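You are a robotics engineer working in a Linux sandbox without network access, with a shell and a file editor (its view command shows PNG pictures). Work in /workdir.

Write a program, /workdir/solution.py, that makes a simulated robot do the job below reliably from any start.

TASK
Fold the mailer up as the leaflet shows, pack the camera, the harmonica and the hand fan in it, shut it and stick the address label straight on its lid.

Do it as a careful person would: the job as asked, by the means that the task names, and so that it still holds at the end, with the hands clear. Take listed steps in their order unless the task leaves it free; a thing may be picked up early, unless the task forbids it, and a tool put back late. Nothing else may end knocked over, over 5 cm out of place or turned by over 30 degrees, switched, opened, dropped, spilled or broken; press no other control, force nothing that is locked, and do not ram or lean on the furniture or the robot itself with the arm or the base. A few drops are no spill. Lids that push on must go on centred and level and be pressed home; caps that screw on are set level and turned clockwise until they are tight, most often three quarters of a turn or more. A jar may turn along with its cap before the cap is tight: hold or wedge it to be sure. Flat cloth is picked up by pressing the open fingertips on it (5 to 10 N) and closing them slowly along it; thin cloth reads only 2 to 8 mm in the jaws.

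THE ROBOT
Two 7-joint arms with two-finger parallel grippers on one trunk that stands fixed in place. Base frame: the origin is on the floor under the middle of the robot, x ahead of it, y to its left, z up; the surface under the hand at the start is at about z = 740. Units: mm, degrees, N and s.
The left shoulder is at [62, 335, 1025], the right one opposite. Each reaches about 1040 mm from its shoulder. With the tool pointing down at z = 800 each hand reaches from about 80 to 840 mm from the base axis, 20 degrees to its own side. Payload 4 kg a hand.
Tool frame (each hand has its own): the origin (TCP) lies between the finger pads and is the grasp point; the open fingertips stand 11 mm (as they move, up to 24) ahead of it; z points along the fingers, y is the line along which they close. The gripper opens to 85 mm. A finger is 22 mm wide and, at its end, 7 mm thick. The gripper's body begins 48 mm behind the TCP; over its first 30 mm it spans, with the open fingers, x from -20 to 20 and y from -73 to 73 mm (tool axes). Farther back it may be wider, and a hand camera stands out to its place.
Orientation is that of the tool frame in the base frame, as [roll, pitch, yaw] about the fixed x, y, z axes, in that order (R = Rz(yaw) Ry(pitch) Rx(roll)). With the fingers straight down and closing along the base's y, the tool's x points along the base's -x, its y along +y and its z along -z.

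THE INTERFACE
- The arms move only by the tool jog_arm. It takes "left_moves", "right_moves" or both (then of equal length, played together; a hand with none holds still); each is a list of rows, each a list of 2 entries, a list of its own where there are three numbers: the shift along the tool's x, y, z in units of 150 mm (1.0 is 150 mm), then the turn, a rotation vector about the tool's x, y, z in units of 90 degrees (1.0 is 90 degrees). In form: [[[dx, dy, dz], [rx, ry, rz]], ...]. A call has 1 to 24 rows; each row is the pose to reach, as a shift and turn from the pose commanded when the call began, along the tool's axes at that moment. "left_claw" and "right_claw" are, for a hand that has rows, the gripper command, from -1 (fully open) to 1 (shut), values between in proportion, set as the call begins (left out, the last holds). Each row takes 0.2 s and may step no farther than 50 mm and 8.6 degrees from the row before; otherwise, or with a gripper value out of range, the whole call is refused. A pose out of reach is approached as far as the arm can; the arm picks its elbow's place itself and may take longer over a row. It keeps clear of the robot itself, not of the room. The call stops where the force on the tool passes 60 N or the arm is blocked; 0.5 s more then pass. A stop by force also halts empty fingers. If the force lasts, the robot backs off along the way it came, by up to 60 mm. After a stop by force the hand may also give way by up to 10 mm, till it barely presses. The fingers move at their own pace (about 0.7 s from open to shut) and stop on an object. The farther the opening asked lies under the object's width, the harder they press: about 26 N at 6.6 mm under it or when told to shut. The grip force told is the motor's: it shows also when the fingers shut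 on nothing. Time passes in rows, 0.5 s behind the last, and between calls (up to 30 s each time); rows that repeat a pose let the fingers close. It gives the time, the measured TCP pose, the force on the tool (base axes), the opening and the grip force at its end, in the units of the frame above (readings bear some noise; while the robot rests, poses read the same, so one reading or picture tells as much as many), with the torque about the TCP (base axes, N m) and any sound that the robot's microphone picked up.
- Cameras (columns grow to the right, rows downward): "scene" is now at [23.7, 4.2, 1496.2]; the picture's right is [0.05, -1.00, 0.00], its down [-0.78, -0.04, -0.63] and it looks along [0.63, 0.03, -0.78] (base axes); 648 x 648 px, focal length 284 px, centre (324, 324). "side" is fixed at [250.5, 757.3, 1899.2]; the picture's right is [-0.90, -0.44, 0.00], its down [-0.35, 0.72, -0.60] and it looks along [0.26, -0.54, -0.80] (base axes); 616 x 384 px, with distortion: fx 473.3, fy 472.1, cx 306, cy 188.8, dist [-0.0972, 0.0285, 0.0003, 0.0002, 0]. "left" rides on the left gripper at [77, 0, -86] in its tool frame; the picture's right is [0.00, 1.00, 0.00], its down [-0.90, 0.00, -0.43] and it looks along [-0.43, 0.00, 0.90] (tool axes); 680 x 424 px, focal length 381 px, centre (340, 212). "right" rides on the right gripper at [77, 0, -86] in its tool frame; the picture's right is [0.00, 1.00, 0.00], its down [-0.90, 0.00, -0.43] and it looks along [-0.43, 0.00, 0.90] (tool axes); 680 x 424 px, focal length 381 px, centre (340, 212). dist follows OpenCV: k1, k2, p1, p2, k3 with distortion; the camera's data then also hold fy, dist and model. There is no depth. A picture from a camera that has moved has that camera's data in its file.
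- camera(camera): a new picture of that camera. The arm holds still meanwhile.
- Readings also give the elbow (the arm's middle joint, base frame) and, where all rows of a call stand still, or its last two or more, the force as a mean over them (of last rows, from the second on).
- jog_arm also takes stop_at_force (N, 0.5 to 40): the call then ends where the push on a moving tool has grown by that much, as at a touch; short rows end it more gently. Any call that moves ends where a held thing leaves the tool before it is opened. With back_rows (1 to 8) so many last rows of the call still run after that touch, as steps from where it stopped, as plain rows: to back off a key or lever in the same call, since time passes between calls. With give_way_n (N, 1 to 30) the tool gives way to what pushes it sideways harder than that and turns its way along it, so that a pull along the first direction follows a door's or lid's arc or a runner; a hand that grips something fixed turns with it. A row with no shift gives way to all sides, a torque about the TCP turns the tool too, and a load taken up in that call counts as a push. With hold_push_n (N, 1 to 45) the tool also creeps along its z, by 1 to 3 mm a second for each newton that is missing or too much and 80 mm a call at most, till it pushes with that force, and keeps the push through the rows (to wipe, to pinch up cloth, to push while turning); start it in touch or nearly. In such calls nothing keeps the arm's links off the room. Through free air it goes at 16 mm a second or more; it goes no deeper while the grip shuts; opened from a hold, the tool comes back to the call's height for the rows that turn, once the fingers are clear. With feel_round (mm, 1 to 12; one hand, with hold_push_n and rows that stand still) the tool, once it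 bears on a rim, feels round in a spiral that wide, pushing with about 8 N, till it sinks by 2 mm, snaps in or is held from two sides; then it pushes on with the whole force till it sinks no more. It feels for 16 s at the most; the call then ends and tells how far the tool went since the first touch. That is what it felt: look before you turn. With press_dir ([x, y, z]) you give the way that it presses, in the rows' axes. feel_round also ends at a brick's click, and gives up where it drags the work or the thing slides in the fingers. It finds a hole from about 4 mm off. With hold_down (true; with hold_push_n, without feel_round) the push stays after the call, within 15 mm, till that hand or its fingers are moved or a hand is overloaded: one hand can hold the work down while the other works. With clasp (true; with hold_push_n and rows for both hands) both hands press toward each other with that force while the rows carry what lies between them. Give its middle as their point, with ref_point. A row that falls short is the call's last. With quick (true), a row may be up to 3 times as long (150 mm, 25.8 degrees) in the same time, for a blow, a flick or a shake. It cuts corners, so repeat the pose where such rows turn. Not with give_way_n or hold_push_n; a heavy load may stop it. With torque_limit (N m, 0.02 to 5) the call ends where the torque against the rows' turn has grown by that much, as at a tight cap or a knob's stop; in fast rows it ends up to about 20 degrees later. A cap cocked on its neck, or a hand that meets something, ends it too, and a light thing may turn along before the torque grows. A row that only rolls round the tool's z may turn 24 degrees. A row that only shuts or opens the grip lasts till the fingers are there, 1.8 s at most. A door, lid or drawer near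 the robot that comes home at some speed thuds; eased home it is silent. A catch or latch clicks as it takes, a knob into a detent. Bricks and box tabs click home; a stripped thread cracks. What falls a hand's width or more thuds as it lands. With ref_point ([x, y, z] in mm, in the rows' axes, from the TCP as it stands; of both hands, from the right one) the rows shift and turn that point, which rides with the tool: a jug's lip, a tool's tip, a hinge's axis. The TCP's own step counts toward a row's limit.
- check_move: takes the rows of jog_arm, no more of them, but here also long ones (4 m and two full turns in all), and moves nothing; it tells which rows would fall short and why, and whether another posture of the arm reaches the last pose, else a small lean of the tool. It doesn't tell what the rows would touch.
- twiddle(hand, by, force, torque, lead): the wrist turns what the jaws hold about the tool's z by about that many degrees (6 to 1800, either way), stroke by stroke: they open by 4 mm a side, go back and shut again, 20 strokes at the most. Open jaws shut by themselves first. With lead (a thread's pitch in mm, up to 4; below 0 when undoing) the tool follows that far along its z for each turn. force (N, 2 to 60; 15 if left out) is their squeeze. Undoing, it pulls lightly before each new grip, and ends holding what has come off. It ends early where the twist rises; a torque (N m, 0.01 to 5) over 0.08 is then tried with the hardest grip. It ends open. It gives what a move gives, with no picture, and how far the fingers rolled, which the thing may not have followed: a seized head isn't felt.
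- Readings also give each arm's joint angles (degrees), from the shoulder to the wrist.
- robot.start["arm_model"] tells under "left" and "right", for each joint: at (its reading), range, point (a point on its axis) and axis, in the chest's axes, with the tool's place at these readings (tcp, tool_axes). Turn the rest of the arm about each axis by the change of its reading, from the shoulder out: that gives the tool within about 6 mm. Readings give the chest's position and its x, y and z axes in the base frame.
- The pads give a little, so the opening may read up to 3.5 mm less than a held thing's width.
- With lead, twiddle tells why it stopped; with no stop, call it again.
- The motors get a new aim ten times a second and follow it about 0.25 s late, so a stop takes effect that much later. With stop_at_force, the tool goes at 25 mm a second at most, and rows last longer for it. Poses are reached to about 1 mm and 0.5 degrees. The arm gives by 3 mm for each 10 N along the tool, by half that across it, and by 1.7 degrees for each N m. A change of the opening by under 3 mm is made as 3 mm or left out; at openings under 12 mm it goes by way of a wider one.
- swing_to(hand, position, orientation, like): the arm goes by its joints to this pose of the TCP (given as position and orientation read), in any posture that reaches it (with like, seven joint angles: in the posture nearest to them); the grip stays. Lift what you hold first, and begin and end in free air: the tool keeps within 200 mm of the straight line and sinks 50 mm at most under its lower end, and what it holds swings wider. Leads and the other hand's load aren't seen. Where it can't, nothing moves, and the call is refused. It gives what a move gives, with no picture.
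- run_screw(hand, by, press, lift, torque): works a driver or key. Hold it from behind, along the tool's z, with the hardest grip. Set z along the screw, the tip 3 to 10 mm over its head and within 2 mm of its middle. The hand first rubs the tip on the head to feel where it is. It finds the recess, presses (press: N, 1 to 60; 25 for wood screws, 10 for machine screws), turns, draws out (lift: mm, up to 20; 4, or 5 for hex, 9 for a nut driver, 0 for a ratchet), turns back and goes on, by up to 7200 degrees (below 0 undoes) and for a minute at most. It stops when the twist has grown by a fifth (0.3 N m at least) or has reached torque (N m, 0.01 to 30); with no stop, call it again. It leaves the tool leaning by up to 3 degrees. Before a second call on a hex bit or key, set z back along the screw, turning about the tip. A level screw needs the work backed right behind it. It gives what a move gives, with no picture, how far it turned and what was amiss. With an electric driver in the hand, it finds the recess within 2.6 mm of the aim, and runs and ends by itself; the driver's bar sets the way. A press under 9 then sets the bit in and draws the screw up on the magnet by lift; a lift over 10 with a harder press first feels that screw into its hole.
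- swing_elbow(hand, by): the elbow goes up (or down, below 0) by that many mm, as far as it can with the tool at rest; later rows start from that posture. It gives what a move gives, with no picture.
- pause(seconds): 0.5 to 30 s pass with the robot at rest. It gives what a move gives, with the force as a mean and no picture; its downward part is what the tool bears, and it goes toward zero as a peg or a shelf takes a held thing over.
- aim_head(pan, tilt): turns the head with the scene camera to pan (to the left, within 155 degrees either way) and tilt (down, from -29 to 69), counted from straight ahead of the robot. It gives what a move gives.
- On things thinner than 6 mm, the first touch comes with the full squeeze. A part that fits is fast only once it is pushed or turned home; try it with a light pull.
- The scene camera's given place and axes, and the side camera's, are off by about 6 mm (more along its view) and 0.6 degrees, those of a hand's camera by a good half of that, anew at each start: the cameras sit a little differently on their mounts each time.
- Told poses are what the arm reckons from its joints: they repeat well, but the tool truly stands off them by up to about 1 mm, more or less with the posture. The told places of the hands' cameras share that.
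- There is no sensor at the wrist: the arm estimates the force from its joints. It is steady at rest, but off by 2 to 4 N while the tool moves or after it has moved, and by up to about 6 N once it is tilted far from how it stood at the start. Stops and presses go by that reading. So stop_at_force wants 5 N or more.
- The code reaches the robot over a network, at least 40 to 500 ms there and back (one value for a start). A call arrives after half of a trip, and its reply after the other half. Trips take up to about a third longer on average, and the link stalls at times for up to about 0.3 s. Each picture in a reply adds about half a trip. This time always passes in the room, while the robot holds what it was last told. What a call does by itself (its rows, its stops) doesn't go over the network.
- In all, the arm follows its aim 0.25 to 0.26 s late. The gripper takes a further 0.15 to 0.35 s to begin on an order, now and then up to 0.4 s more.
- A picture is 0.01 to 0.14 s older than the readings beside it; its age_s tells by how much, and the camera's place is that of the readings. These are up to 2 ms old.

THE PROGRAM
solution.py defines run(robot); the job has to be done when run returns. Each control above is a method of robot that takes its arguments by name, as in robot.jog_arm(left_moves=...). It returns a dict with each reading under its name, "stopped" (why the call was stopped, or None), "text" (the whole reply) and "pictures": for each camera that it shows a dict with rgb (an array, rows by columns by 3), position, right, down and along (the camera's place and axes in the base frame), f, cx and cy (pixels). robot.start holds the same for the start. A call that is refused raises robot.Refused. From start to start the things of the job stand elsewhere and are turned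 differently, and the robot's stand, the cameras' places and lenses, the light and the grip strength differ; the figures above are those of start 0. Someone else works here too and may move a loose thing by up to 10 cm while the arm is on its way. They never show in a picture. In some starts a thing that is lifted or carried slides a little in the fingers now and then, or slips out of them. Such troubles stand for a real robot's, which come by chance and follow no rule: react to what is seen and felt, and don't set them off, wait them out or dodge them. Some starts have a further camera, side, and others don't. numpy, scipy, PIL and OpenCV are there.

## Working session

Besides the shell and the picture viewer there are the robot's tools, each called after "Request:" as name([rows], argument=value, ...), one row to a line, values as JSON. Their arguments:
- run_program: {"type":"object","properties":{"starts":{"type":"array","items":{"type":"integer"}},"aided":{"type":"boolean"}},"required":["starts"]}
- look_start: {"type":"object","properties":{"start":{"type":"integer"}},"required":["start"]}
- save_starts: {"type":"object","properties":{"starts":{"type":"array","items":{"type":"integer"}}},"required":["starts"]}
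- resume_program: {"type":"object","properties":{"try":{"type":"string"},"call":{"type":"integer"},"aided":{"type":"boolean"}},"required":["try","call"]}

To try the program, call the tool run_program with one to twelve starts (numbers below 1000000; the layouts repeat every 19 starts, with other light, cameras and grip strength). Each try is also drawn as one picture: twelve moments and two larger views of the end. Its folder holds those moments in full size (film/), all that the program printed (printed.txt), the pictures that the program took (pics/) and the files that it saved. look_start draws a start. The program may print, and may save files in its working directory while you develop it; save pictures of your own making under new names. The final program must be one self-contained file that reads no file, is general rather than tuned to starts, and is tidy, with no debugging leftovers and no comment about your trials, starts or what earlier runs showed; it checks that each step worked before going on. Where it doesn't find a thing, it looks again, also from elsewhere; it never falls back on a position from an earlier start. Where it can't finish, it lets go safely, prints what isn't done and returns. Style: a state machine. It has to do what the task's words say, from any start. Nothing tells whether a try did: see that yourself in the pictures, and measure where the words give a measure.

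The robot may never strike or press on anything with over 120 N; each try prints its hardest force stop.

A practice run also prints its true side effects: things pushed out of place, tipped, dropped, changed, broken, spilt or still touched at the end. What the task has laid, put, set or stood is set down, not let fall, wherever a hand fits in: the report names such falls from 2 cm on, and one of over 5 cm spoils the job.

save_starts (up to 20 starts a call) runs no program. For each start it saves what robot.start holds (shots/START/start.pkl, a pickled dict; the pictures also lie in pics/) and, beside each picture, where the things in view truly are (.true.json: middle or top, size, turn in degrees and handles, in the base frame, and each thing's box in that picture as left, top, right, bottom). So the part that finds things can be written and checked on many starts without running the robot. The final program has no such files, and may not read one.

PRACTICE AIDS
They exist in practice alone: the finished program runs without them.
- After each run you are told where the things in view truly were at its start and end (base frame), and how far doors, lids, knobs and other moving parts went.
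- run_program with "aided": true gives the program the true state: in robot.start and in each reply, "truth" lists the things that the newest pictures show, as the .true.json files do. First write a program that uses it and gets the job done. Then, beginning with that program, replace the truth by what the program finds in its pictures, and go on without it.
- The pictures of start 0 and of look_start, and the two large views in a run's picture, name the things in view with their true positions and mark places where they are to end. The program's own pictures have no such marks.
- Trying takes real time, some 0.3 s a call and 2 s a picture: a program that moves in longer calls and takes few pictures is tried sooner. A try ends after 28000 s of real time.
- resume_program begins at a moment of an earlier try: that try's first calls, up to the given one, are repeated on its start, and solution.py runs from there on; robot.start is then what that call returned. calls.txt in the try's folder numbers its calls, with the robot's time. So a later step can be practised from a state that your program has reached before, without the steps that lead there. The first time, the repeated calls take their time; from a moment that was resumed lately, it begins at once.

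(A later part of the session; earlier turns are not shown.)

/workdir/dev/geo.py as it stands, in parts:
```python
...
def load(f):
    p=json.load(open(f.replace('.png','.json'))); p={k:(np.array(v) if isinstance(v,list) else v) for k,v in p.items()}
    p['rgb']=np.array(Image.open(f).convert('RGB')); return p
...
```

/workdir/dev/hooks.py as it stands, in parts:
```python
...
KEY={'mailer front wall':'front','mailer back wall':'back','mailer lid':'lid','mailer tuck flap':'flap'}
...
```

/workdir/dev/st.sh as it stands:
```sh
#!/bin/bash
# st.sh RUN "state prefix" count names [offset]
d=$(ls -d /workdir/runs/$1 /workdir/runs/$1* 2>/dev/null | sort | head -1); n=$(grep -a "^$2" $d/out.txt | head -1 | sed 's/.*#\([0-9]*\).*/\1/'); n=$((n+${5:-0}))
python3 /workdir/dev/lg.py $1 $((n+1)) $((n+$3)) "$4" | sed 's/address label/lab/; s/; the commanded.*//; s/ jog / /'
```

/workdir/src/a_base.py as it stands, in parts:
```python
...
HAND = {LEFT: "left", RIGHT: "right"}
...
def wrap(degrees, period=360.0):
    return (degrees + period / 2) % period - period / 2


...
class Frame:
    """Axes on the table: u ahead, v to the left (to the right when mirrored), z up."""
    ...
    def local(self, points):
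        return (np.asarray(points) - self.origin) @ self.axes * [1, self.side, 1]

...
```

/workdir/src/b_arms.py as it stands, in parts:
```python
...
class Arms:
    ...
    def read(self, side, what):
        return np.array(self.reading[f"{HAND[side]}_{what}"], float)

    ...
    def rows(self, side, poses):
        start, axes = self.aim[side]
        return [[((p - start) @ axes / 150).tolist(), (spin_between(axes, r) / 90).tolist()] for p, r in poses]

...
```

```bash
cd /workdir; for r in 086_start16 086_start18 086_start0; do dev/st.sh $r "lock the left wall" 22 "back,Louter,Ltop,Linner" 13 | cut -c1-220; echo; done
```

```text
163 L(-6 261 67) w0.0 f(-1 -5 0) M(1 -1 1 -0) Linner=1 Ltop=1 Louter=27 back=88 
164 L(-5 219 39) w0.0 f(-3 -5 -1) M(1 -1 1 -0) Linner=1 Ltop=1 Louter=27 
165 L(-21 112 123) w0.0 f(-1 -2 -0) M(-1 -2 2 1) Linner=4 Ltop=4 Louter=85 
166 L(-21 114 127) w56.0 f(-2 -2 0) M(-1 -2 2 1) Linner=7 Ltop=8 Louter=90 
167 L(-20 87 77) w56.4 f(-0 -2 2) M(-1 -2 1 1) Ltop=76 Linner=12 Louter=89 
168 L(-21 84 64) w56.4 f(0 1 3) M(-1 -2 1 1) Ltop=91 Linner=11 Louter=90 
169 L(-20 83 56) w46.3 f(-1 -2 3) M(-2 -2 1 1) Ltop=98 Linner=17 Louter=89 
170 L(-21 85 49) w39.6 f(1 -3 3) M(-2 -2 1 1) Ltop=98 Linner=28 Louter=89 
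171 L(-21 88 45) w33.2 f(0 -2 3) M(-2 -2 1 1) Ltop=98 Linner=41 Louter=89 
172 L(-15 89 29) w39.2 f(-2 -1 3) M(-2 -2 1 1) Linner=53 Louter=89 Ltop=98 back=90 
173 L(-15 94 31) w26.7 f(-2 -0 1) R(75 -69 176) w3.2 f(2 -2 -0) M(-2 -1 2 -0) Ltop=98 Linner=62 Louter=89 stopped in row 7 (left hand): the held thing left the tool
174 R(76 -69 176) w3.2 f(6 -3 22) M(-2 -1 2 -0) Ltop=98 Linner=62 Louter=90 
175 L(-15 98 35) w20.4 f(-2 -1 2) R(75 -68 176) w2.8 f(0 -0 -1) M(-4 1 2 -0) Ltop=80 Linner=87 Louter=90 stopped in row 7 (left hand): the held thing left the tool
176 R(75 -67 176) w2.8 f(3 2 22) M(-4 1 2 -0) Ltop=81 Linner=87 Louter=90 
177 L(-17 106 42) w21.6 f(-2 -3 -2) R(75 -69 176) w2.8 f(5 -2 24) M(-5 1 3 -0) Ltop=72 Linner=109 Louter=90 
178 L(-14 103 31) w17.2 f(0 -1 1) R(74 -67 175) w2.8 f(1 -3 0) M(-7 -1 2 1) Ltop=81 Linner=98 Louter=90 heard: click, click stopped in row 13 (left hand): the held thing left the tool
179 R(74 -68 175) w2.8 f(4 -1 23) M(-7 0 2 1) Linner=98 Louter=90 Ltop=81 
180 L(-15 101 32) w40.0 f(-0 -1 0) M(-7 0 2 1) Linner=98 Louter=90 Ltop=81 
181 L(-25 92 100) w40.0 f(-1 -0 2) M(-7 0 2 1) Ltop=81 Linner=98 Louter=90 
182 L(-9 217 300) w0.0 f(-1 -5 -2) M(-7 0 2 1) back=87 

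162 L(-6 217 300) w0.0 f(-1 -1 -1) M(-5 -3 2 0) back=89 
165 L(-6 261 70) w0.0 f(-1 3 -0) M(-0 -2 2 0) Linner=1 Ltop=1 Louter=29 back=89 
166 L(-2 227 47) w0.0 f(-4 14 19) M(-0 -2 2 0) Linner=1 Ltop=1 Louter=29 
167 L(-20 112 123) w0.0 f(-1 2 -0) R(74 -67 176) w3.2 f(3 -3 22) M(-1 -2 2 0) Linner=4 Ltop=4 Louter=85 
168 L(-20 115 127) w55.6 f(-3 2 0) M(-1 -2 2 0) Linner=6 Ltop=7 Louter=90 
169 L(-20 86 77) w56.0 f(1 1 1) M(-1 -2 1 0) Ltop=75 Linner=12 Louter=90 
170 L(-20 84 64) w56.0 f(-0 0 2) M(-1 -2 1 0) Ltop=91 Linner=11 Louter=90 
171 L(-20 84 56) w46.3 f(-3 -3 4) M(-1 -2 1 0) Ltop=98 Linner=17 Louter=88 
172 L(-20 85 50) w40.0 f(-1 -4 0) M(-1 -2 1 0) Ltop=98 Linner=27 Louter=88 
173 L(-20 88 45) w33.6 f(-1 -5 2) M(-1 -2 2 0) Ltop=98 Linner=41 Louter=89 
174 L(-14 90 30) w38.8 f(-2 0 3) M(-2 -2 2 0) Linner=53 Ltop=98 Louter=89 
175 L(-15 92 32) w28.4 f(-1 1 -1) R(74 -67 176) w3.2 f(0 -2 -0) M(-2 -2 2 0) Ltop=98 Linner=60 Louter=89 stopped in row 7 (left hand): the held thing left the tool
176 L(-14 93 31) w28.4 f(1 -2 -1) R(75 -67 176) w3.2 f(3 -4 24) M(-3 -1 2 -1) Ltop=98 Linner=61 Louter=89 
177 L(-15 96 33) w21.6 f(-0 -5 -6) M(-3 -1 2 -1) Ltop=84 Linner=83 Louter=89 
178 L(-15 105 42) w22.4 f(1 -5 -4) R(74 -67 176) w3.2 f(4 -3 25) M(-4 -1 4 0) Ltop=72 Linner=108 Louter=90 
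179 L(-15 104 35) w18.3 f(1 -0 0) R(73 -66 176) w3.2 f(-1 -4 2) M(-4 -0 2 -1) Ltop=80 Linner=99 Louter=90 heard: click, click stopped in row 9 (left hand): the held thing left the tool
180 L(-14 101 29) w18.1 f(-1 -0 -0) R(73 -66 176) w3.2 f(2 -0 25) M(-5 -1 2 0) Linner=99 Louter=90 Ltop=81 
181 L(-15 100 31) w40.0 f(-1 -0 -0) M(-6 -1 2 0) Linner=99 Ltop=81 Louter=90 
182 L(-24 92 100) w40.0 f(-0 1 -2) M(-6 -2 2 0) Ltop=81 Linner=99 Louter=90 
183 L(-7 216 300) w0.0 f(-3 1 -0) M(-6 -2 2 0) back=90 

164 L(-6 259 72) w0.0 f(-1 1 -1) M(0 -1 2 0) Linner=1 Ltop=1 Louter=30 back=88 
165 L(-7 217 45) w0.0 f(-2 1 4) M(0 -1 2 0) Linner=1 Ltop=1 Louter=30 
166 L(-20 112 122) w0.0 f(-0 1 0) M(-1 -1 2 0) Linner=4 Ltop=4 Louter=86 
167 L(-20 114 126) w55.9 f(-0 1 -1) M(-1 -1 2 0) Linner=7 Ltop=8 Louter=90 
168 L(-20 86 76) w56.4 f(1 -0 2) M(-1 -1 1 0) Ltop=76 Linner=12 Louter=90 
169 L(-20 84 64) w56.4 f(0 0 4) M(-1 -1 1 0) Ltop=91 Linner=11 Louter=90 
170 L(-20 83 56) w47.3 f(-1 -2 6) M(-1 -1 1 0) Ltop=98 Linner=16 Louter=90 
171 L(-20 85 49) w39.5 f(1 -2 3) M(-2 -1 1 0) Ltop=98 Linner=28 Louter=90 
172 L(-20 89 44) w33.3 f(2 -2 4) M(-2 -1 1 0) Ltop=98 Linner=41 Louter=89 
173 L(-14 89 29) w39.5 f(0 -1 3) M(-2 -1 1 0) Linner=52 Louter=89 Ltop=98 back=89 
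174 L(-14 93 31) w27.3 f(1 -2 1) R(75 -70 174) w3.1 f(3 -0 -1) M(-3 0 2 0) Ltop=99 Linner=60 Louter=90 stopped in row 7 (left hand): the held thing left the tool
175 R(77 -69 174) w3.1 f(7 -1 18) M(-3 0 2 0) Ltop=99 Linner=60 Louter=90 
176 L(-15 97 34) w21.6 f(0 -5 -2) M(-4 1 2 -1) Ltop=84 Linner=82 Louter=90 
177 L(-17 106 42) w22.1 f(-0 1 -1) M(-5 1 4 0) Ltop=74 Linner=106 Louter=90 
178 L(-15 104 35) w15.6 f(-1 2 4) R(76 -69 174) w3.1 f(4 -2 -2) M(-5 1 2 0) Ltop=81 Linner=100 Louter=90 heard: click, click stopped in row 11 (left hand): the held thing left the tool
179 L(-14 102 29) w17.7 f(0 0 2) R(75 -68 173) w3.1 f(5 -1 17) M(-6 0 2 0) Linner=98 Louter=90 Ltop=81 
180 L(-15 102 31) w39.5 f(0 -0 2) M(-6 0 2 0) Linner=98 Louter=90 Ltop=81 
181 L(-24 91 100) w39.5 f(0 1 1) M(-6 0 2 0) Ltop=81 Linner=98 Louter=90 
182 L(-6 213 302) w0.0 f(-0 -1 -2) M(-6 0 2 0) back=87 
```

```bash
cd /workdir; cat > dev/t_lock.py <<'EOF'
"""angles while the inner wall is rolled in"""
import sys,json,glob,re,numpy as np
MOCK=1
for f in ('a_base','b_arms'): exec(open(f'/workdir/src/{f}.py').read())
exec(open('/workdir/dev/hooks.py').read())
for r in sys.argv[1:]:
  for d in sorted(glob.glob(f'/workdir/runs/{r}*')):
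    S=[(int(m[2]),m[1]) for m in (re.match(r'(\S.*) #(\d+) t',l) for l in open(d+'/out.txt')) if m]+[(9999,'')]
    L=[json.loads(l) for l in open(d+'/log.jsonl')]; done=set()
    for (a,n),(b,_) in zip(S,S[1:]):
        if not n.startswith('lock') or n in done: continue
        done.add(n); s=1 if 'left' in n else -1; h=HAND[s]; T={}; rows=[]; k=None; clicks=0
        for e in L:
            if e['control']=='look' or e['n']>b: continue
            T.update({KEY[t['name']]:t['now'] for t in e.get('truth',[]) if t['name'] in KEY})
            if e['n']>a:
                clicks+=' '.join(e['heard']).count('click')
                if k is None and 54<e.get(h+'_grip_width',0)<58 and T.get(('outer',s),0)>80: k=0; first=dict(T)
                if k is not None and e['control']=='jog_arm':
                    rows.append('%.0f/%.0f'%(T[('top',s)],T[('inner',s)]))
        if rows: print(d.split('/')[-1][:11].ljust(11),h[0],'f%.1f b%.1f fE%.1f bE%.1f'%(first['front'],first['back'],first[('front_ear',s)],first[('back_ear',s)]),' '.join(rows[1:9]),'|',rows[-1],len(rows),'clicks',clicks)
EOF
python3 dev/t_lock.py 083 085 086 | sort -k2,2 -s
```

```text
083_start1  l f90.7 b87.7 fE96.5 bE90.0 76/12 91/11 98/17 98/29 98/42 98/52 99/62 79/90 | 80/99 15 clicks 2
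083_start3  l f90.6 b92.1 fE94.6 bE89.5 68/20 74/30 74/44 75/53 78/65 78/64 87/62 96/64 | 75/104 24 clicks 0
083_start4  l f90.7 b88.5 fE93.2 bE90.0 77/12 90/11 98/15 98/26 98/39 98/50 99/60 99/61 | 81/98 16 clicks 2
083_start5  l f90.6 b89.2 fE94.6 bE90.0 75/12 89/11 98/15 98/27 98/39 98/51 99/60 99/60 | 80/99 16 clicks 2
083_start6  l f90.6 b88.6 fE95.3 bE90.0 76/12 91/11 98/14 99/25 99/37 99/50 99/60 99/60 | 81/99 16 clicks 2
085_start2  l f90.2 b91.1 fE95.1 bE89.5 73/16 74/31 74/45 84/46 92/50 98/53 98/60 98/61 | 80/99 16 clicks 2
085_start9  l f90.7 b88.0 fE94.0 bE90.0 77/12 91/11 98/16 98/28 97/41 98/41 98/51 98/62 | 80/99 17 clicks 2
086_start0  l f90.5 b87.8 fE94.7 bE90.0 76/12 91/11 98/16 98/28 98/41 98/52 99/60 99/60 | 81/98 16 clicks 2
086_start7  l f90.7 b87.3 fE93.5 bE90.0 75/12 90/11 98/16 98/27 98/40 98/52 99/59 99/61 | 81/98 16 clicks 2
086_start8  l f90.6 b87.6 fE95.0 bE90.0 75/12 90/11 98/15 98/27 98/41 98/51 99/59 99/59 | 81/99 16 clicks 2
083_start1  r f90.0 b87.5 fE94.1 bE80.1 74/12 89/11 98/14 98/25 98/37 98/49 99/60 99/60 | 83/97 17 clicks 2
083_start3  r f88.4 b83.6 fE94.9 bE75.0 77/13 87/16 91/25 94/33 96/41 96/41 98/52 98/62 | 84/96 20 clicks 2
083_start4  r f90.2 b87.1 fE94.5 bE78.8 75/12 90/11 98/15 99/26 99/35 99/37 99/50 99/60 | 80/99 17 clicks 2
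083_start5  r f89.0 b87.3 fE95.3 bE79.1 78/12 93/11 99/16 100/28 99/39 99/50 99/61 99/61 | 81/98 16 clicks 2
083_start6  r f90.2 b86.2 fE94.1 bE76.7 75/12 90/11 98/15 98/26 98/38 98/49 99/60 84/81 | 80/99 15 clicks 2
085_start2  r f88.5 b88.3 fE95.1 bE83.2 79/12 94/11 99/16 99/29 99/40 99/51 98/62 80/87 | 80/99 15 clicks 2
085_start9  r f90.2 b86.9 fE94.3 bE78.1 76/12 90/11 98/15 98/26 98/39 98/51 99/59 99/60 | 81/98 16 clicks 2
086_start0  r f90.0 b86.3 fE96.0 bE77.1 76/12 91/11 99/15 99/26 99/39 99/51 99/59 99/61 | 80/99 16 clicks 2
086_start7  r f90.0 b85.5 fE94.9 bE75.6 76/12 90/11 98/15 98/28 98/39 98/40 98/52 98/63 | 80/99 16 clicks 2
086_start8  r f89.9 b87.2 fE93.5 bE79.2 75/12 90/11 98/16 99/26 98/39 98/50 99/59 85/81 | 81/98 15 clicks 2
083_start13 l f90.7 b88.3 fE94.4 bE90.0 78/12 92/11 98/17 98/27 98/39 98/52 98/60 98/60 | 81/98 16 clicks 2
085_start12 l f90.2 b89.3 fE94.3 bE90.0 78/12 93/10 98/17 98/29 98/42 98/53 98/63 81/87 | 81/98 19 clicks 2
085_start14 l f90.6 b88.6 fE94.6 bE90.0 76/12 91/11 98/16 98/27 98/40 98/51 99/58 99/58 | 80/99 16 clicks 2
085_start15 l f90.4 b88.3 fE94.2 bE90.0 75/12 90/11 98/15 98/26 98/40 98/50 99/59 99/60 | 81/99 16 clicks 2
086_start10 l f90.3 b91.0 fE94.8 bE90.0 72/14 74/28 74/43 83/44 96/44 98/50 98/61 98/61 | 82/98 16 clicks 2
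086_start11 l f90.7 b88.5 fE94.6 bE90.0 74/13 89/11 98/15 98/27 98/39 98/50 99/58 99/59 | 80/99 16 clicks 2
086_start16 l f90.6 b88.5 fE93.9 bE90.0 76/12 91/11 98/17 98/28 98/41 98/53 98/62 98/62 | 81/98 17 clicks 2
086_start17 l f90.7 b91.1 fE96.1 bE90.0 68/20 70/35 71/46 73/55 75/68 78/73 73/87 71/100 | 42/68 30 clicks 0
086_start18 l f90.6 b89.0 fE94.2 bE90.0 75/12 91/11 98/17 98/27 98/41 98/53 98/60 98/61 | 81/99 16 clicks 2
083_start13 r f90.0 b87.3 fE95.5 bE76.8 73/14 89/13 98/15 98/26 98/40 98/40 98/50 99/61 | 81/98 17 clicks 2
085_start12 r f88.6 b87.2 fE95.9 bE76.5 78/12 94/11 98/18 99/30 99/41 99/52 99/61 80/87 | 81/98 15 clicks 2
085_start14 r f90.0 b87.9 fE94.1 bE80.5 76/12 90/11 98/14 98/25 98/26 98/38 98/50 99/59 | 81/99 16 clicks 2
085_start15 r f90.1 b86.9 fE94.3 bE77.9 75/12 91/11 99/15 99/27 99/40 98/51 98/61 98/62 | 80/99 16 clicks 2
086_start10 r f87.2 b88.3 fE95.5 bE83.2 82/12 97/10 98/21 98/30 99/33 99/44 98/53 98/63 | 81/98 16 clicks 2
086_start11 r f89.7 b87.4 fE94.3 bE79.4 76/12 91/11 98/16 98/27 98/40 98/52 98/61 81/86 | 80/99 15 clicks 2
086_start16 r f90.1 b86.6 fE94.1 bE77.2 76/12 90/11 99/13 99/26 99/38 99/48 99/59 84/82 | 81/98 15 clicks 2
086_start18 r f90.2 b88.2 fE96.7 bE83.0 76/12 90/11 98/14 99/25 99/36 99/37 99/51 99/58 | 80/99 16 clicks 2
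```

```bash
cd /workdir; dev/st.sh 086_start7 "pack the harmonica" 45 "harmonica" | cut -c1-200
```

```text
256 R(-17 -289 137) w85.2 f(-1 -1 -1) M(1 -0 1 -1) harmonica(-38 -317 9 -123) 
258 R(-38 -316 49) w66.4 f(-0 1 -0) M(1 -0 1 -1) harmonica(-38 -317 9 -123) 
260 R(-37 -317 10) w66.4 f(-2 2 -1) M(1 -0 1 -1) harmonica(-38 -317 9 -123) 
261 R(-37 -317 3) w28.1 f(-2 1 -1) M(1 -0 1 -1) harmonica(-38 -317 9 -123) 
262 R(-37 -316 53) w28.1 f(-3 1 -0) M(1 -0 1 -1) harmonica(-38 -317 60 -123) 
263 R(-39 -250 109) w28.1 f(-1 0 -1) M(1 -0 1 -1) harmonica(-38 -249 115 0) 
264 R(-17 -42 108) w0.0 f(-2 -0 0) M(1 -0 1 -1) harmonica(-19 -119 9 0) heard: thud stopped in row 5 (right hand): the held thing left the tool
265 L(-27 261 354) w0.0 f(-0 -0 1) M(1 -0 1 -1) harmonica(-19 -119 9 0) 
266 R(-17 -41 108) w30.0 f(-3 0 -0) M(1 -0 1 -1) harmonica(-19 -119 9 0) 
267 R(-17 -41 178) w30.0 f(-2 1 -1) M(1 -0 1 -1) harmonica(-19 -119 9 0) 
268 L(-23 462 301) w0.0 f(0 -1 -1) M(1 -0 1 -1) harmonica(-19 -119 9 0) 
269 swi L(-23 462 300) w0.0 f(1 -2 2) M(1 -0 1 -1) harmonica(-19 -119 9 0) 
270 R(-21 -479 300) w30.0 f(-1 1 -1) M(1 -0 1 -1) harmonica(-19 -119 9 0) 
271 swi M(1 -0 1 -1) harmonica(-19 -119 9 0) 
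272 L(-26 215 301) w0.0 f(0 0 1) R(-25 -215 301) w0.0 f(-1 -1 -1) M(1 -0 1 -1) harmonica(-19 -119 9 0) 
276 R(-19 -286 137) w85.2 f(-2 0 -0) M(1 0 1 -1) harmonica(-19 -119 9 0) 
278 R(-80 -273 314) w85.2 f(-3 1 0) M(1 0 1 -1) harmonica(-19 -119 9 0) 
280 R(-57 -122 138) w85.2 f(-2 1 0) M(1 0 1 -1) harmonica(-19 -119 9 0) 
282 R(-18 -119 50) w66.4 f(-2 1 -0) M(1 0 1 -1) harmonica(-19 -119 9 0) 
284 R(-19 -119 11) w66.4 f(-0 2 1) M(1 0 1 -1) harmonica(-19 -119 9 0) 
285 R(-18 -120 7) w37.6 f(-1 1 4) M(-0 -5 6 0) harmonica(-19 -124 10 0) 
286 R(-18 -119 17) w84.8 f(-1 3 0) M(-0 -7 1 0) harmonica(-19 -126 9 0) 
287 L(-26 261 354) w0.0 f(0 -1 0) M(-0 -7 1 0) harmonica(-19 -126 9 0) 
288 R(-18 -120 87) w84.8 f(-2 0 -0) M(-0 -7 1 0) harmonica(-19 -126 9 0) 
289 L(-21 462 300) w0.0 f(1 -1 0) M(-0 -7 1 0) harmonica(-19 -126 9 0) 
290 swi L(-22 462 300) w0.0 f(-2 -2 0) M(-0 -7 1 0) harmonica(-19 -126 9 0) 
291 R(-21 -476 314) w84.8 f(-1 1 1) M(-0 -7 1 0) harmonica(-19 -126 9 0) 
292 swi R(-20 -478 313) w84.8 f(-2 1 -1) M(-0 -7 1 0) harmonica(-19 -126 9 0) 
293 L(-26 215 300) w0.0 f(0 1 1) R(-25 -215 301) w0.0 f(-1 1 -0) M(-0 -7 1 0) harmonica(-19 -126 9 0) 
297 R(-53 -114 137) w84.8 f(-1 0 -1) M(1 0 1 -1) harmonica(-20 -119 9 -1) 
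299 R(-19 -121 50) w66.0 f(-0 1 -1) M(1 0 1 -1) harmonica(-20 -119 9 -1) 
```

```bash
cd /workdir; dev/st.sh 086_start10 "pack the camera" 32 "camera" | cut -c1-220; python3 - <<'EOF'
import json,pickle,glob
for f in sorted(glob.glob('/workdir/runs/086_start10/ck_*.pkl'))[-4:]:
    print(pickle.load(open(f,'rb'))['job']['items']['camera'])
print([t for t in json.load(open(glob.glob('/workdir/shots/10/pics/*scene*.true.json')[0])) if t['name']=='camera'] if 0 else '')
EOF
```

```text
248 R(322 -241 136) w85.3 f(1 -0 2) M(0 -1 1 -0) camera(345 -273 10 -93) 
250 R(343 -273 59) w85.3 f(1 -1 2) M(0 -1 1 -0) camera(345 -273 10 -93) 
252 R(343 -273 17) w85.3 f(1 -0 1) M(0 -1 1 -0) camera(345 -273 10 -93) 
253 R(346 -273 13) w45.5 f(1 1 5) M(0 -1 1 -0) camera(350 -273 10 -93) 
254 R(345 -273 23) w84.7 f(1 1 0) M(0 -1 1 -0) camera(350 -273 10 -93) 
255 L(-28 260 353) w0.0 f(2 -2 -0) M(0 -1 1 -0) camera(350 -273 10 -93) 
256 R(330 -274 87) w84.7 f(2 1 -0) M(0 -1 1 -0) camera(350 -273 10 -93) 
257 L(-26 466 300) w0.0 f(-1 -2 2) M(0 -1 1 -0) camera(350 -273 10 -93) 
258 swi M(0 -1 1 -0) camera(350 -273 10 -93) 
259 R(331 -274 264) w84.7 f(2 0 0) M(0 -1 1 -0) camera(350 -273 10 -93)  right hand out of reach, approached as far as the arm can: row 5 (row 5: joint 4 at its end (1 is at the shoulder); short by 20.0 mm and 0.0 degree
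260 R(-14 -475 313) w84.7 f(1 0 1) M(0 -1 1 -0) camera(350 -273 10 -93) 
261 swi M(0 -1 1 -0) camera(350 -273 10 -93) 
262 L(-29 214 301) w0.0 f(2 2 1) R(-23 -215 300) w0.0 f(0 0 -0) M(0 -1 1 -0) camera(350 -273 10 -93) 
266 R(322 -239 136) w85.3 f(0 -0 2) M(0 -1 1 -0) camera(350 -273 10 -93) 
268 R(348 -272 58) w85.3 f(1 1 0) M(0 -1 1 -0) camera(350 -273 10 -93) 
270 R(348 -271 19) w85.3 f(-0 1 1) M(0 -1 1 -0) camera(350 -273 10 -93) 
271 R(352 -271 13) w45.2 f(3 -1 6) M(0 -1 1 -0) camera(355 -273 10 -93) 
272 R(349 -271 24) w85.3 f(2 -1 1) M(0 -1 1 -0) camera(355 -273 10 -93) 
273 L(-29 260 354) w0.0 f(2 -0 0) M(0 -1 1 -0) camera(355 -273 10 -93) 
274 R(336 -273 88) w85.3 f(1 -1 0) M(0 -1 1 -0) camera(355 -273 10 -93) 
275 L(-25 467 300) w0.0 f(0 -1 -1) R(336 -273 87) w85.3 f(-0 1 2) M(0 -1 1 -0) camera(355 -273 10 -93) 
276 swi M(0 -1 1 -0) camera(355 -273 10 -93) 
277 R(336 -272 254) w85.3 f(1 -0 0) M(0 -1 1 -0) camera(355 -273 10 -93)  right hand out of reach, approached as far as the arm can: row 5 (row 5: joint 4 at its end (1 is at the shoulder); short by 30.0 mm and 0.0 degre
278 R(-16 -474 312) w85.3 f(-0 -0 -0) M(0 -1 1 -0) camera(355 -273 10 -93) 
279 swi R(-14 -474 313) w85.3 f(-0 -1 1) M(0 -1 1 -0) camera(355 -273 10 -93) 
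{'x': np.float64(801.6365253563948), 'y': np.float64(-273.4431829108307), 'yaw': np.float64(-93.92151808551745), 'length': 90, 'width': 53, 'foot': 14, 'height': 15, 'taper': 0.0}
{'x': np.float64(801.71939913561), 'y': np.float64(-272.5539875054678), 'yaw': np.float64(-94.09980519669664), 'length': 90, 'width': 53, 'foot': 14, 'height': 15, 'taper': 0.0}
{'x': np.float64(807.055830439001), 'y': np.float64(-272.37313321851246), 'yaw': np.float64(-93.73159223477818), 'length': 90, 'width': 53, 'foot': 14, 'height': 15, 'taper': 0.0}
{'x': np.float64(811.9859253858848), 'y': np.float64(-272.5290300751103), 'yaw': np.float64(-93.62989919914865), 'length': 90, 'width': 53, 'foot': 14, 'height': 15, 'taper': 0.0}
```

```bash
cd /workdir; dev/st.sh 086_start11 "peel the label" 32 "address label" | cut -c1-220; grep -a -A12 "^fold the left wing" runs/086_start8/out.txt | cut -c1-200
```

```text
363 L(164 368 203) w85.1 f(-1 1 1) R(-19 -215 300) w0.0 f(-0 -2 1) M(-1 1 1 -0) lab(199 385 75 -109) 
365 L(143 459 86) w22.4 f(-3 1 2) M(-1 1 1 -0) lab(199 385 75 -109) 
366 L(176 417 76) w22.4 f(-2 1 0) M(-1 1 1 -0) lab(199 385 75 -109) 
367 L(176 417 79) w0.3 f(-3 1 4) M(-1 1 1 -0) lab(199 385 78 -109) 
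368 L(191 413 93) w0.3 f(-8 3 2) M(-1 1 1 -0) lab(199 381 90 -109) 
369 L(209 405 118) w0.3 f(-3 -0 0) M(-1 1 1 -0) lab(219 375 102 -108) 
370 L(209 405 184) w0.3 f(-1 4 -2) M(-1 1 1 -0) lab(212 378 154 -107) 
371 L(10 24 200) w0.3 f(-0 1 0) M(-1 1 1 -0) lab(15 2 167 -89) 
374 L(10 24 251) w0.3 f(-3 -0 -2) M(-1 1 1 -0) lab(16 3 218 -88) 
375 R(-19 -260 354) w0.0 f(-1 0 -1) M(-1 1 1 -0) lab(15 3 217 -88) 
376 L(10 24 250) w0.3 f(-2 0 0) R(-29 -479 300) w0.0 f(-1 0 -0) M(-1 1 1 -0) lab(15 2 217 -89) 
377 swi M(-1 1 1 -0) lab(15 3 217 -89) 
378 R(-28 -215 300) w0.0 f(-1 -2 -0) M(-1 1 1 -0) lab(15 3 217 -88) 
381 L(10 24 201) w0.3 f(1 1 -0) M(-1 1 1 -0) lab(16 2 168 -89) 
384 L(10 25 251) w0.3 f(-2 0 -1) M(-1 1 1 -0) lab(17 2 218 -88) 
385 R(-29 -260 353) w0.0 f(-0 -0 -1) M(-1 1 1 -0) lab(17 2 218 -88) 
386 L(10 24 251) w0.3 f(-1 -0 -1) R(-31 -479 301) w0.0 f(-1 1 -0) M(-1 1 1 -0) lab(17 2 218 -89) 
387 swi M(-1 1 1 -0) lab(17 2 218 -89) 
388 L(10 24 251) w0.3 f(-0 0 2) R(-29 -215 301) w0.0 f(-0 -2 1) M(-1 1 1 -0) lab(17 2 218 -88) 
391 L(10 24 200) w0.3 f(-4 1 0) M(-2 1 1 -0) lab(16 1 166 -88) 
394 L(10 24 250) w0.3 f(-3 -1 -2) M(-2 1 1 -0) lab(17 2 217 -88) 
fold the left wing #311 t575
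  #318 [460 10 -0.3] err -0 0 -0 lid=-7
  #334 [459 10 -0.4] err -0 -0 1
fold the tuck flap #334 t610
  #342 [470 10 -0.9] err 0 0 0 lid=-8 flap=-20(44)
  TROUBLE #342 the tuck flap does not stay folded
  #352 [470 10 -0.9] err 0 0 0 lid=-7 flap=44 Rwing=95
fold the tuck flap #352 t638
  #368 [490 11 -1.4] err 0 1 -0 lid=-7 flap=5(42) Rwing=95
  TROUBLE #368 the tuck flap does not stay folded
  #378 [490 11 -1.4] err 0 1 -0 lid=-7 flap=-60(42) Rwing=94
fold the tuck flap #378 t680
  TROUBLE #382 a hand could not reach its pose
```

```bash
cd /workdir; cat dev/mont.py; cat dev/dbg.py; ls runs/086_start11/pics | tail -22 | head -8; ls runs/086_start8/pics | tail -16
```

```text
import sys
from PIL import Image, ImageDraw
def mont(files,out,cols=2,scale=1.0,flip=False):
    ims=[Image.open(f).convert('RGB') for f in files]
    if flip: ims=[m.rotate(180) for m in ims]
    w=int(max(m.width for m in ims)*scale); h=int(max(m.height for m in ims)*scale)
    W=Image.new('RGB',(w*cols,h*((len(ims)+cols-1)//cols)))
    for i,(m,f) in enumerate(zip(ims,files)):
        m=m.resize((int(m.width*scale),int(m.height*scale)),Image.LANCZOS); ImageDraw.Draw(m).text((3,3),f.split('/')[-1],fill=(255,255,0))
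        W.paste(m,((i%cols)*w,(i//cols)*h))
    W.save(out)
if __name__=='__main__':
    mont(sys.argv[5:],sys.argv[1],int(sys.argv[2]),float(sys.argv[3]),sys.argv[4]=='1')


# ---- development helpers
SH={'mailer ':'','left ':'L','right ':'R','front ':'f','back ':'b','inner wall':'in','outer wall':'out','wall top':'top','lid wing':'wing','tuck flap':'tuck'}
def truth(a): return {t['name']:t for t in a.reading.get('truth',[])}
def tr(a,tag='',joints=False):
    o=[]
    for n,t in truth(a).items():
        if n=='mailer': o.append(f"M{[int(c) for c in t['centre']]}y{t['yaw']+90:.0f}t{t['tilt']}".replace(' ',''))
        elif 'now' in t:
            for k,v in SH.items(): n=n.replace(k,v)
            if abs(t['now'])>1.6: o.append(f"{n}={t['now']:.0f}")
    L=a.reading
    f=lambda s:str([int(round(x)) for x in a.force(s)]).replace(' ','')
    ex=[]
    for s in HAND:
        e=np.linalg.norm(a.pose(s)[0]-a.aim[s][0]); r=np.degrees(Rotation.from_matrix(a.pose(s)[1].T@a.aim[s][1]).magnitude())
        if e>3+0.5*np.linalg.norm(a.force(s)) or r>3: ex.append(f'{HAND[s]} OFF {e:.0f}mm {r:.0f}deg')
        q=a.read(s,'joint angles'); m=np.minimum(q-[-175,-126,-175,2,-175,-117,-175],[175,126,175,145,175,117,175]-q)
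        if joints or m.min()<6: ex.append(HAND[s][0]+str([int(x) for x in q]).replace(' ',''))
    if L['stopped']: ex.append('STOP '+L['stopped'][:100])
    print(tag,f"t{L['t']:.0f}",' '.join(sorted(o)),'FL'+f(1),'FR'+f(-1),*ex,*[l for l in L['text'].split('\n') if 'sound' in l or 'heard' in l or 'click' in l])
CENT={'mailer':(0,0),'mailer back wall':(98.6,0),'mailer front wall':(-98.1,0),'mailer lid':(195.4,0),'mailer tuck flap':(288.6,0)}
for sd,sg in (('left',1),('right',-1)):
    for n,(u,v) in {'back ear':(97.2,128.9),'front ear':(-97.2,128.9),'inner wall':(0,213.2),'lid wing':(196,118.4),'outer wall':(0,137.9),'wall top':(0,175.9)}.items(): CENT[f'mailer {sd} {n}']=(u,sg*v)
def true_box(a):
    T=truth(a)
    flat=[t for n,t in T.items() if n in CENT and t['centre'][2]<742.5]
    if len(flat)<3: m=T['mailer']; return Frame(m['centre'][0],m['centre'][1],m['yaw']+90)
    A=np.array([CENT[t['name']] for t in flat],float); c=np.array([t['centre'][:2] for t in flat],float)
    za=(A-A.mean(0))@[1,1j]; zc=(c-c.mean(0))@[1,1j]; w=(zc*za.conj()).sum(); w/=abs(w)
    o=c.mean(0)@[1,1j]-w*(A.mean(0)@[1,1j])
    return Frame(o.real,o.imag,np.degrees(np.angle(w)))
def ang(a,name,default=None):
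    t=truth(a).get('mailer '+name); return t['now'] if t else default
WORLD=Frame(0,0,0)
def home(a):
    for s in (-1,1):
        if a.read(s,'joint angles')[6]<0:
            p,_=WORLD.mirrored(s).pose((480,230,270))
            a.note(a.robot.swing_to(hand=HAND[s],position=p.tolist(),orientation=[180,0,180],like=HOME_JOINTS)); a.aim[s]=a.pose(s)
def back_angle(a,C):
    for k in range(4):
        T=truth(a)
        if 'mailer back wall' in T: return T['mailer back wall']['now']
        if 'mailer lid' in T:
            u,v,z=C.local(T['mailer lid']['centre']); return np.degrees(np.arctan2(z-1.5,u-64))
        a.picture('scene')
    return 72
import json
LOG=open('log.jsonl','w') if 'MOCK' not in globals() else None
_note=Arms.note
def _logged(self,reply):
    r=_note(self,reply)
    if LOG:
        LOG.write(json.dumps({k:v for k,v in reply.items() if k not in('pictures','text','arm_model')},default=lambda o:o.tolist())+'\n'); LOG.flush()
    return r
Arms.note=_logged
429_scene.json
429_scene.png
430_right.json
430_right.png
432_right.json
432_right.png
433_scene.json
433_scene.png
384_left.json
384_left.png
385_right.json
385_right.png
399_scene.json
399_scene.png
400_left.json
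400_left.png
401_right.json
401_right.png
409_scene.json
409_scene.png
410_left.json
410_left.png
411_right.json
411_right.png
```

```bash
cd /workdir; ls runs/086_start11/pics/*.png | tail -32 | xargs -n1 basename | tr '\n' ' '; echo; ls runs/086_start8/pics/*.png | tail -22 | xargs -n1 basename | tr '\n' ' '; echo;  grep -c . runs/086_start8/calls.txt; tail -3 runs/086_start8/calls.txt | cut -c1-150; cat dev/t_in.py | head -40; cat dev/t_lab.py | head -40
```

```text
336_right.png 351_scene.png 352_right.png 356_scene.png 357_left.png 358_right.png 373_scene.png 374_left.png 380_scene.png 381_left.png 382_right.png 400_scene.png 401_left.png 402_right.png 404_left.png 412_right.png 413_scene.png 419_scene.png 420_right.png 422_right.png 423_scene.png 429_scene.png 430_right.png 432_right.png 433_scene.png 439_scene.png 440_right.png 442_right.png 443_scene.png 454_scene.png 455_left.png 456_right.png 
326_scene.png 327_left.png 328_right.png 343_scene.png 344_right.png 349_scene.png 350_left.png 351_right.png 366_scene.png 367_left.png 373_scene.png 374_left.png 375_right.png 383_scene.png 384_left.png 385_right.png 399_scene.png 400_left.png 401_right.png 409_scene.png 410_left.png 411_right.png 
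405
403 707.8 s jog_arm
404 708.6 s jog_arm
405 709.5 s jog_arm
exec(open('/workdir/dev/off.py').read())
ims=[]
for run in ('075_start8','075_start0','075_start11'):
    cams,L=load(run)
    n=int([l for l in open(f'runs/{run}/out.txt') if l.startswith('fold the right wing')][0].split('#')[1].split()[0])
    for e in [e for e in cams if e['n']<=n][-2:]:
        v=view(e); ims+=[v.rgb[40:380,140:560], np.dstack([v.card,v.table,v.white])[40:380,140:560]*255]
sheet([i.astype(np.uint8) for i in ims],4)
exec(open('/workdir/dev/off.py').read())
run=sys.argv[1]+'*'; cams,L=load(run)
C=[pickle.load(open(f,'rb')) for f in sorted(glob.glob(f'/workdir/runs/{run}/ck_*.pkl'))]
c=[c for c in C if c['state'].startswith('stick')][0]; eyes,job=checkpoint(run,c['calls']); print(job['hold'],job['label']); ims=[]
for e in cams:
    if c['calls']-2<e['n']<=c['calls']:
        v=seen(eyes,e); parts=held_label_shape(hand_of(e,'left'))(job['hold']); im=draw(eyes,v,parts,2,'label'); p=(v.project(parts[0],eyes.mounts).mean(0)*2).astype(int)
        ims.append(im[max(0,p[1]-220):p[1]+220,max(0,p[0]-300):p[0]+300])
        w=cv2.resize(np.dstack([v.white*255]*3).astype('u1'),None,fx=2,fy=2); ims.append(w[max(0,p[1]-220):p[1]+220,max(0,p[0]-300):p[0]+300])
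sheet(ims)
```

```bash
cd /workdir; cat dev/off.py; python3 dev/mont.py v/a.png 2 1 0 runs/086_start11/pics/412_right.png runs/086_start11/pics/413_scene.png runs/086_start8/pics/373_scene.png runs/086_start8/pics/374_left.png
```

```text
import sys,pickle,time,glob,json,os
from PIL import Image
MOCK=1
for f in ('a_base','b_arms','c_eyes'): exec(open(f'/workdir/src/{f}.py').read())
exec(open('/workdir/dev/hooks.py').read())
def pic(f):
    d=json.load(open(f[:-4]+'.json')); d['rgb']=np.array(Image.open(f).convert('RGB')); return d
def load(run):
    """pictures that the program took, each with the log entry of its call"""
    d=glob.glob(f'/workdir/runs/{run}')[0]; L=[json.loads(l) for l in open(d+'/log.jsonl')]
    R={}
    for e in L:
        R.update({k:v for k,v in e.items() if k[:5] in('left_','right')}); e.update(R)
    cams=[e for e in L if e['control']=='camera']; F=[f for f in sorted(glob.glob(d+'/pics/*.png'),key=lambda f:int(os.path.basename(f).split('_')[0])) if '/000_' not in f]
    F=[f for f in F if os.path.exists(f[:-4]+'.json')]
    for e,f in zip(cams,F[-len(cams):]): e['file']=f; assert e['camera'] in f,(f,e['camera'])
    return cams,L
def view(e): v=View(e['camera'],pic(e['file'])); v.rgb=pic(e['file'])['rgb']; return v
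def draw(eyes,v,parts,k=1,kind='card'):
    im=cv2.resize(v.rgb,None,fx=k,fy=k,interpolation=cv2.INTER_CUBIC)
    P=[v.project(p,eyes.mounts) for p in parts]; w,n=v.rim_points(P)
    if len(w):
        p=w@np.vstack(P); g=v.rim_gaps(kind,p,n,5)
        for q,gg in zip(p,g): cv2.circle(im,tuple(np.rint((q+.5)*k-.5).astype(int).tolist()),1,(255,0,0) if not np.isfinite(gg) else (255,255,0) if abs(gg)>1.5 else (0,0,255),-1)
    return im
def sheet(ims,cols=2,out='/workdir/v/a.png'):
    h=max(i.shape[0] for i in ims); w=max(i.shape[1] for i in ims); W=np.zeros((h*((len(ims)+cols-1)//cols),w*cols,3),np.uint8)
    for j,i in enumerate(ims): W[j//cols*h:j//cols*h+i.shape[0],j%cols*w:j%cols*w+i.shape[1]]=i
    Image.fromarray(W).save(out)
CENT={'mailer':(0,0),'mailer back wall':(98.6,0),'mailer front wall':(-98.1,0),'mailer lid':(195.4,0),'mailer tuck flap':(288.6,0)}
for sd,sg in (('left',1),('right',-1)):
    for n,(u,v) in {'back ear':(97.2,128.9),'front ear':(-97.2,128.9),'inner wall':(0,213.2),'lid wing':(196,118.4),'outer wall':(0,137.9),'wall top':(0,175.9)}.items(): CENT[f'mailer {sd} {n}']=(u,sg*v)
def true_flat(T):
    flat=[t for n,t in T.items() if n in CENT and t['centre'][2]<742.5]
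    A=np.array([CENT[t['name']] for t in flat],float); c=np.array([t['centre'][:2] for t in flat],float)
    za=(A-A.mean(0))@[1,1j]; zc=(c-c.mean(0))@[1,1j]; w=(zc*za.conj()).sum(); w/=abs(w)
    o=c.mean(0)@[1,1j]-w*(A.mean(0)@[1,1j])
    return o.real,o.imag,np.degrees(np.angle(w))
def calibrated(cams):
    V=[view(e) for e in cams[:5]]; e=Eyes(None); m=e.find_blank(V[0]); m,q=e.calibrate(V,m); return e,m,q,V

def checkpoint(run,n):
    C=[pickle.load(open(f,'rb')) for f in sorted(glob.glob(f'/workdir/runs/{run}/ck_*.pkl'))]
    c=[c for c in C if c['calls']<=n][-1]; e=Eyes(None); e.mounts=c['mounts']; return e,c['job']
def hand_of(e,h): return np.array(e[h+'_position']),Rotation.from_euler('xyz',e[h+'_orientation'],degrees=True).as_matrix()
def seen(eyes,e):
    v=view(e)
    if e['camera']!='scene': v.hide(eyes.silhouette(v,finger_shape(hand_of(e,e['camera']),e[e['camera']+'_grip_width'])))
    return v
def as_dict(pairs): return {(k if isinstance(k,str) else tuple(k)):v for k,v in pairs}
```

View /workdir/v/a.png

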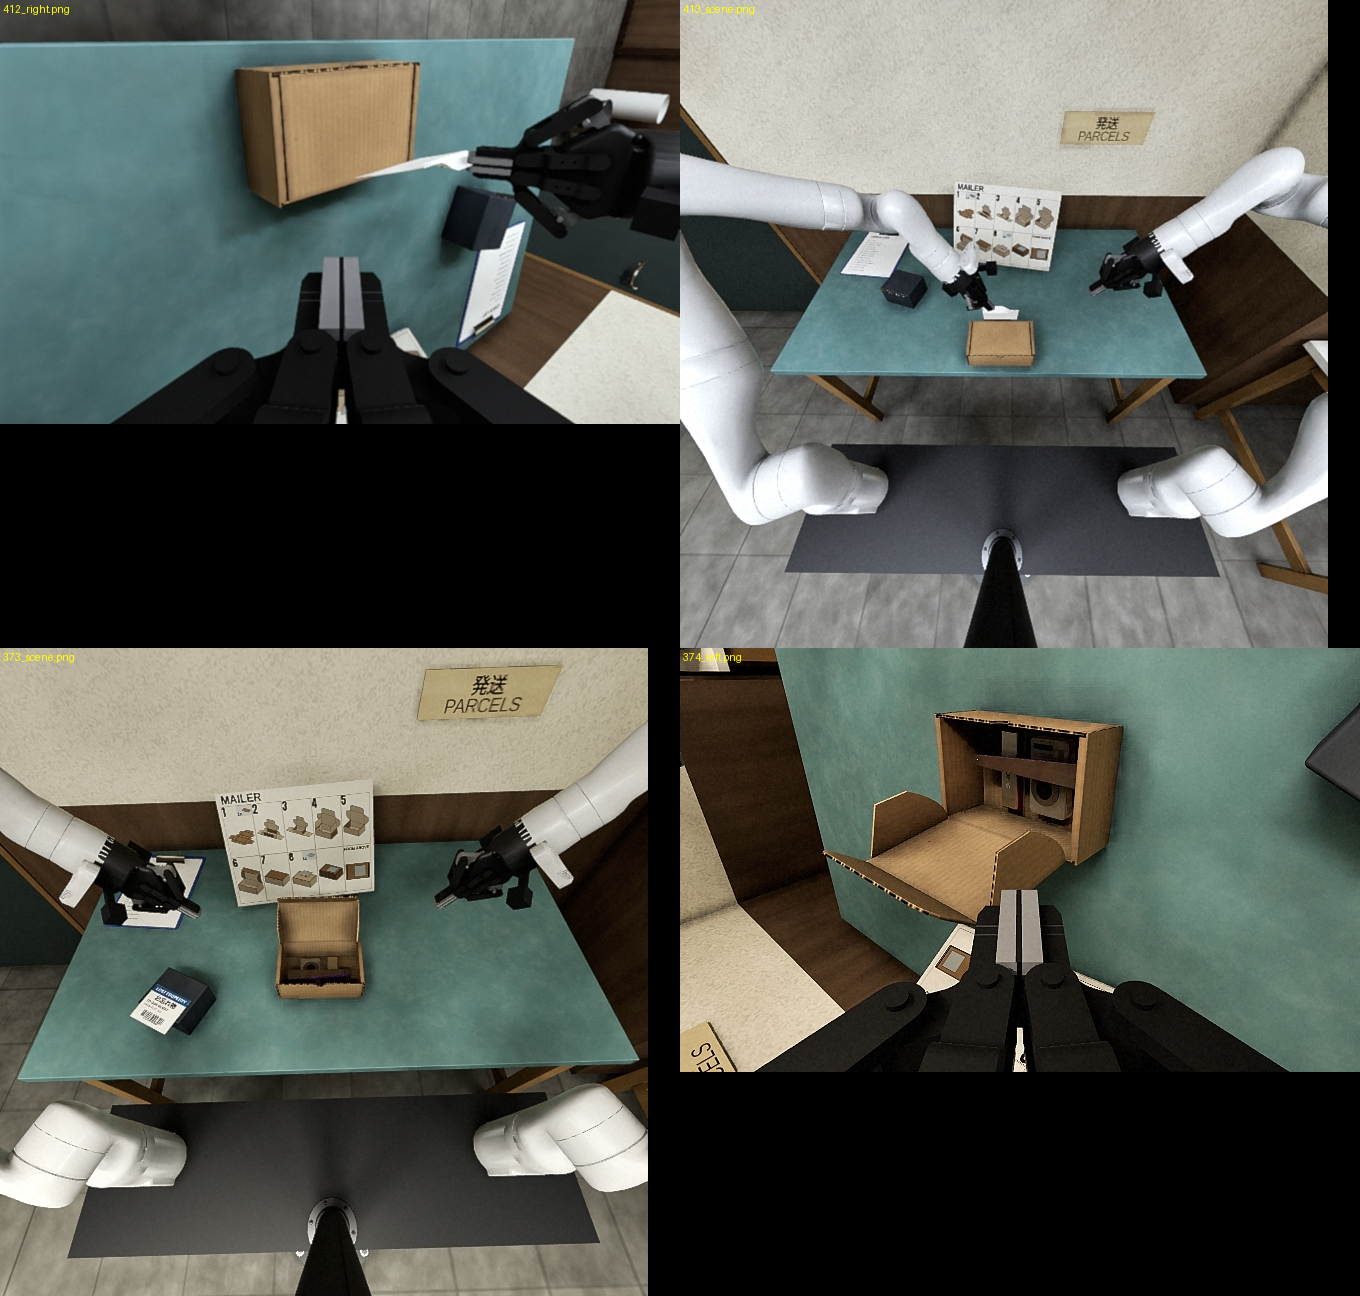

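```bash
cd /workdir; cat > dev/t_yaw.py <<'EOF'
"""label's true yaw against the box, call by call"""
import sys,json,glob,re,pickle,numpy as np
MOCK=1
for f in ('a_base','b_arms'): exec(open(f'/workdir/src/{f}.py').read())
for r in sys.argv[1:]:
  for d in sorted(glob.glob(f'/workdir/runs/{r}*')):
    C=[c for c in (pickle.load(open(f,'rb')) for f in sorted(glob.glob(d+'/ck_*.pkl'))) if c['state'].startswith('lay')]
    if not C: continue
    c=C[-1]; T={}; o=[]; last=None
    for e in map(json.loads,open(d+'/log.jsonl')):
        if e['control']=='look': continue
        T.update({t['name']:t for t in e.get('truth',[])})
        if e['n']>c['calls'] and e['control']=='jog_arm':
            l,m=T['address label'],T['mailer']; p=Frame(*m['centre'][:2],m['yaw']+90).local(l['centre'])
            s='%.0f'%wrap(l['yaw']-m['yaw'])
            if len(o)<11: o.append(s+('@%.0f'%p[2] if p[2]>73 else ''))
    print(d.split('/')[-1].ljust(12),'slant',c['job']['hold']['slant'],' '.join(o),'| end',s,p[:2].round())
EOF
python3 dev/t_yaw.py 083 085 086; python3 - <<'EOF'
import json
for e in map(json.loads,open('/workdir/runs/086_start16/log.jsonl')):
    if e['n']==392 and e['control']=='camera': print([t for t in e['truth'] if t['name'] in('address label','mailer')])
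EOF
```

```text
083_start1   slant 100 1@160 -4@135 0@95 1@91 0@91 0@90 0@90 0@76 0@75 0 0 | end 0 [5. 4.]
083_start13  slant 124 -1@156 -4@136 -1@93 0@89 0@89 0@88 0@88 -1@77 -1@77 -1 -1 | end 0 [-3.  1.]
083_start3   slant 100 0@161 -5@138 0@96 0@91 0@91 0@91 0@90 -1 -1 -1 -1 | end -1 [-0.  1.]
083_start4   slant 100 0@160 -5@133 0@96 0@95 0@95 -4@94 -4@95 -4@87 -4@87 0 0 | end 0 [9. 3.]
083_start5   slant 116 1@163 -4@136 1@95 1@92 1@92 1@91 1@91 -2@77 -2@77 -1 -1 | end -1 [1. 3.]
083_start6   slant 100 0@160 -4@136 1@94 0@91 0@91 1@90 1@90 -1@80 -2@80 -1 -1 | end -1 [2. 3.]
085_start12  slant 100 0@153 -4@136 1@96 0@90 0@90 0@90 0@90 -5@83 -2 -2 -2 | end -3 [0. 6.]
085_start14  slant 112 0@165 -5@137 -1@95 0@91 0@91 -1@91 -1@91 -4@79 -4@79 -3 -3 | end -3 [2. 5.]
085_start15  slant 100 0@162 -5@133 0@94 0@90 0@90 0@90 0@90 0 0 0 0 | end 0 [8. 8.]
085_start2   slant 100 -1@163 -5@137 0@95 0@92 0@92 0@91 0@91 -2@76 -2@76 -2 -2 | end -2 [2. 3.]
085_start9   slant 100 0@164 -5@135 1@95 1@92 1@92 1@91 1@91 -3@81 -3@81 -2 -2 | end -2 [5. 5.]
086_start0   slant 104 0@163 -4@135 1@95 1@91 1@91 0@90 0@91 0 0 0 0 | end 0 [3. 4.]
086_start11  slant 148 2@167 -18@98 -18@78 -18@75 -18@75 -18@75 -18@75 -18@75 -18@75 | end -18 [201. 385.]
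086_start16  slant 100 0@161 -5@138 0@95 0@91 0@91 0@91 0@91 -6@78 -6@78 -5 -5 | end -5 [1. 5.]
086_start18  slant 100 0@163 -5@136 0@95 0@92 0@92 0@91 0@91 -1@76 -1@75 -1 -1 | end -1 [1. 2.]
[{'name': 'mailer', 'centre': [465.0, 6.0, 741.0], 'size': [206.0, 128.0, 3.0], 'yaw': -91.0, 'tilt': 0, 'foot_top_z': [740.0, 743.0]}, {'name': 'address label', 'centre': [466.0, 11.0, 810.0], 'size': [100.0, 90.0, 0.0], 'yaw': -96.0, 'tilt': 2, 'foot_top_z': [808.0, 812.0]}]
```

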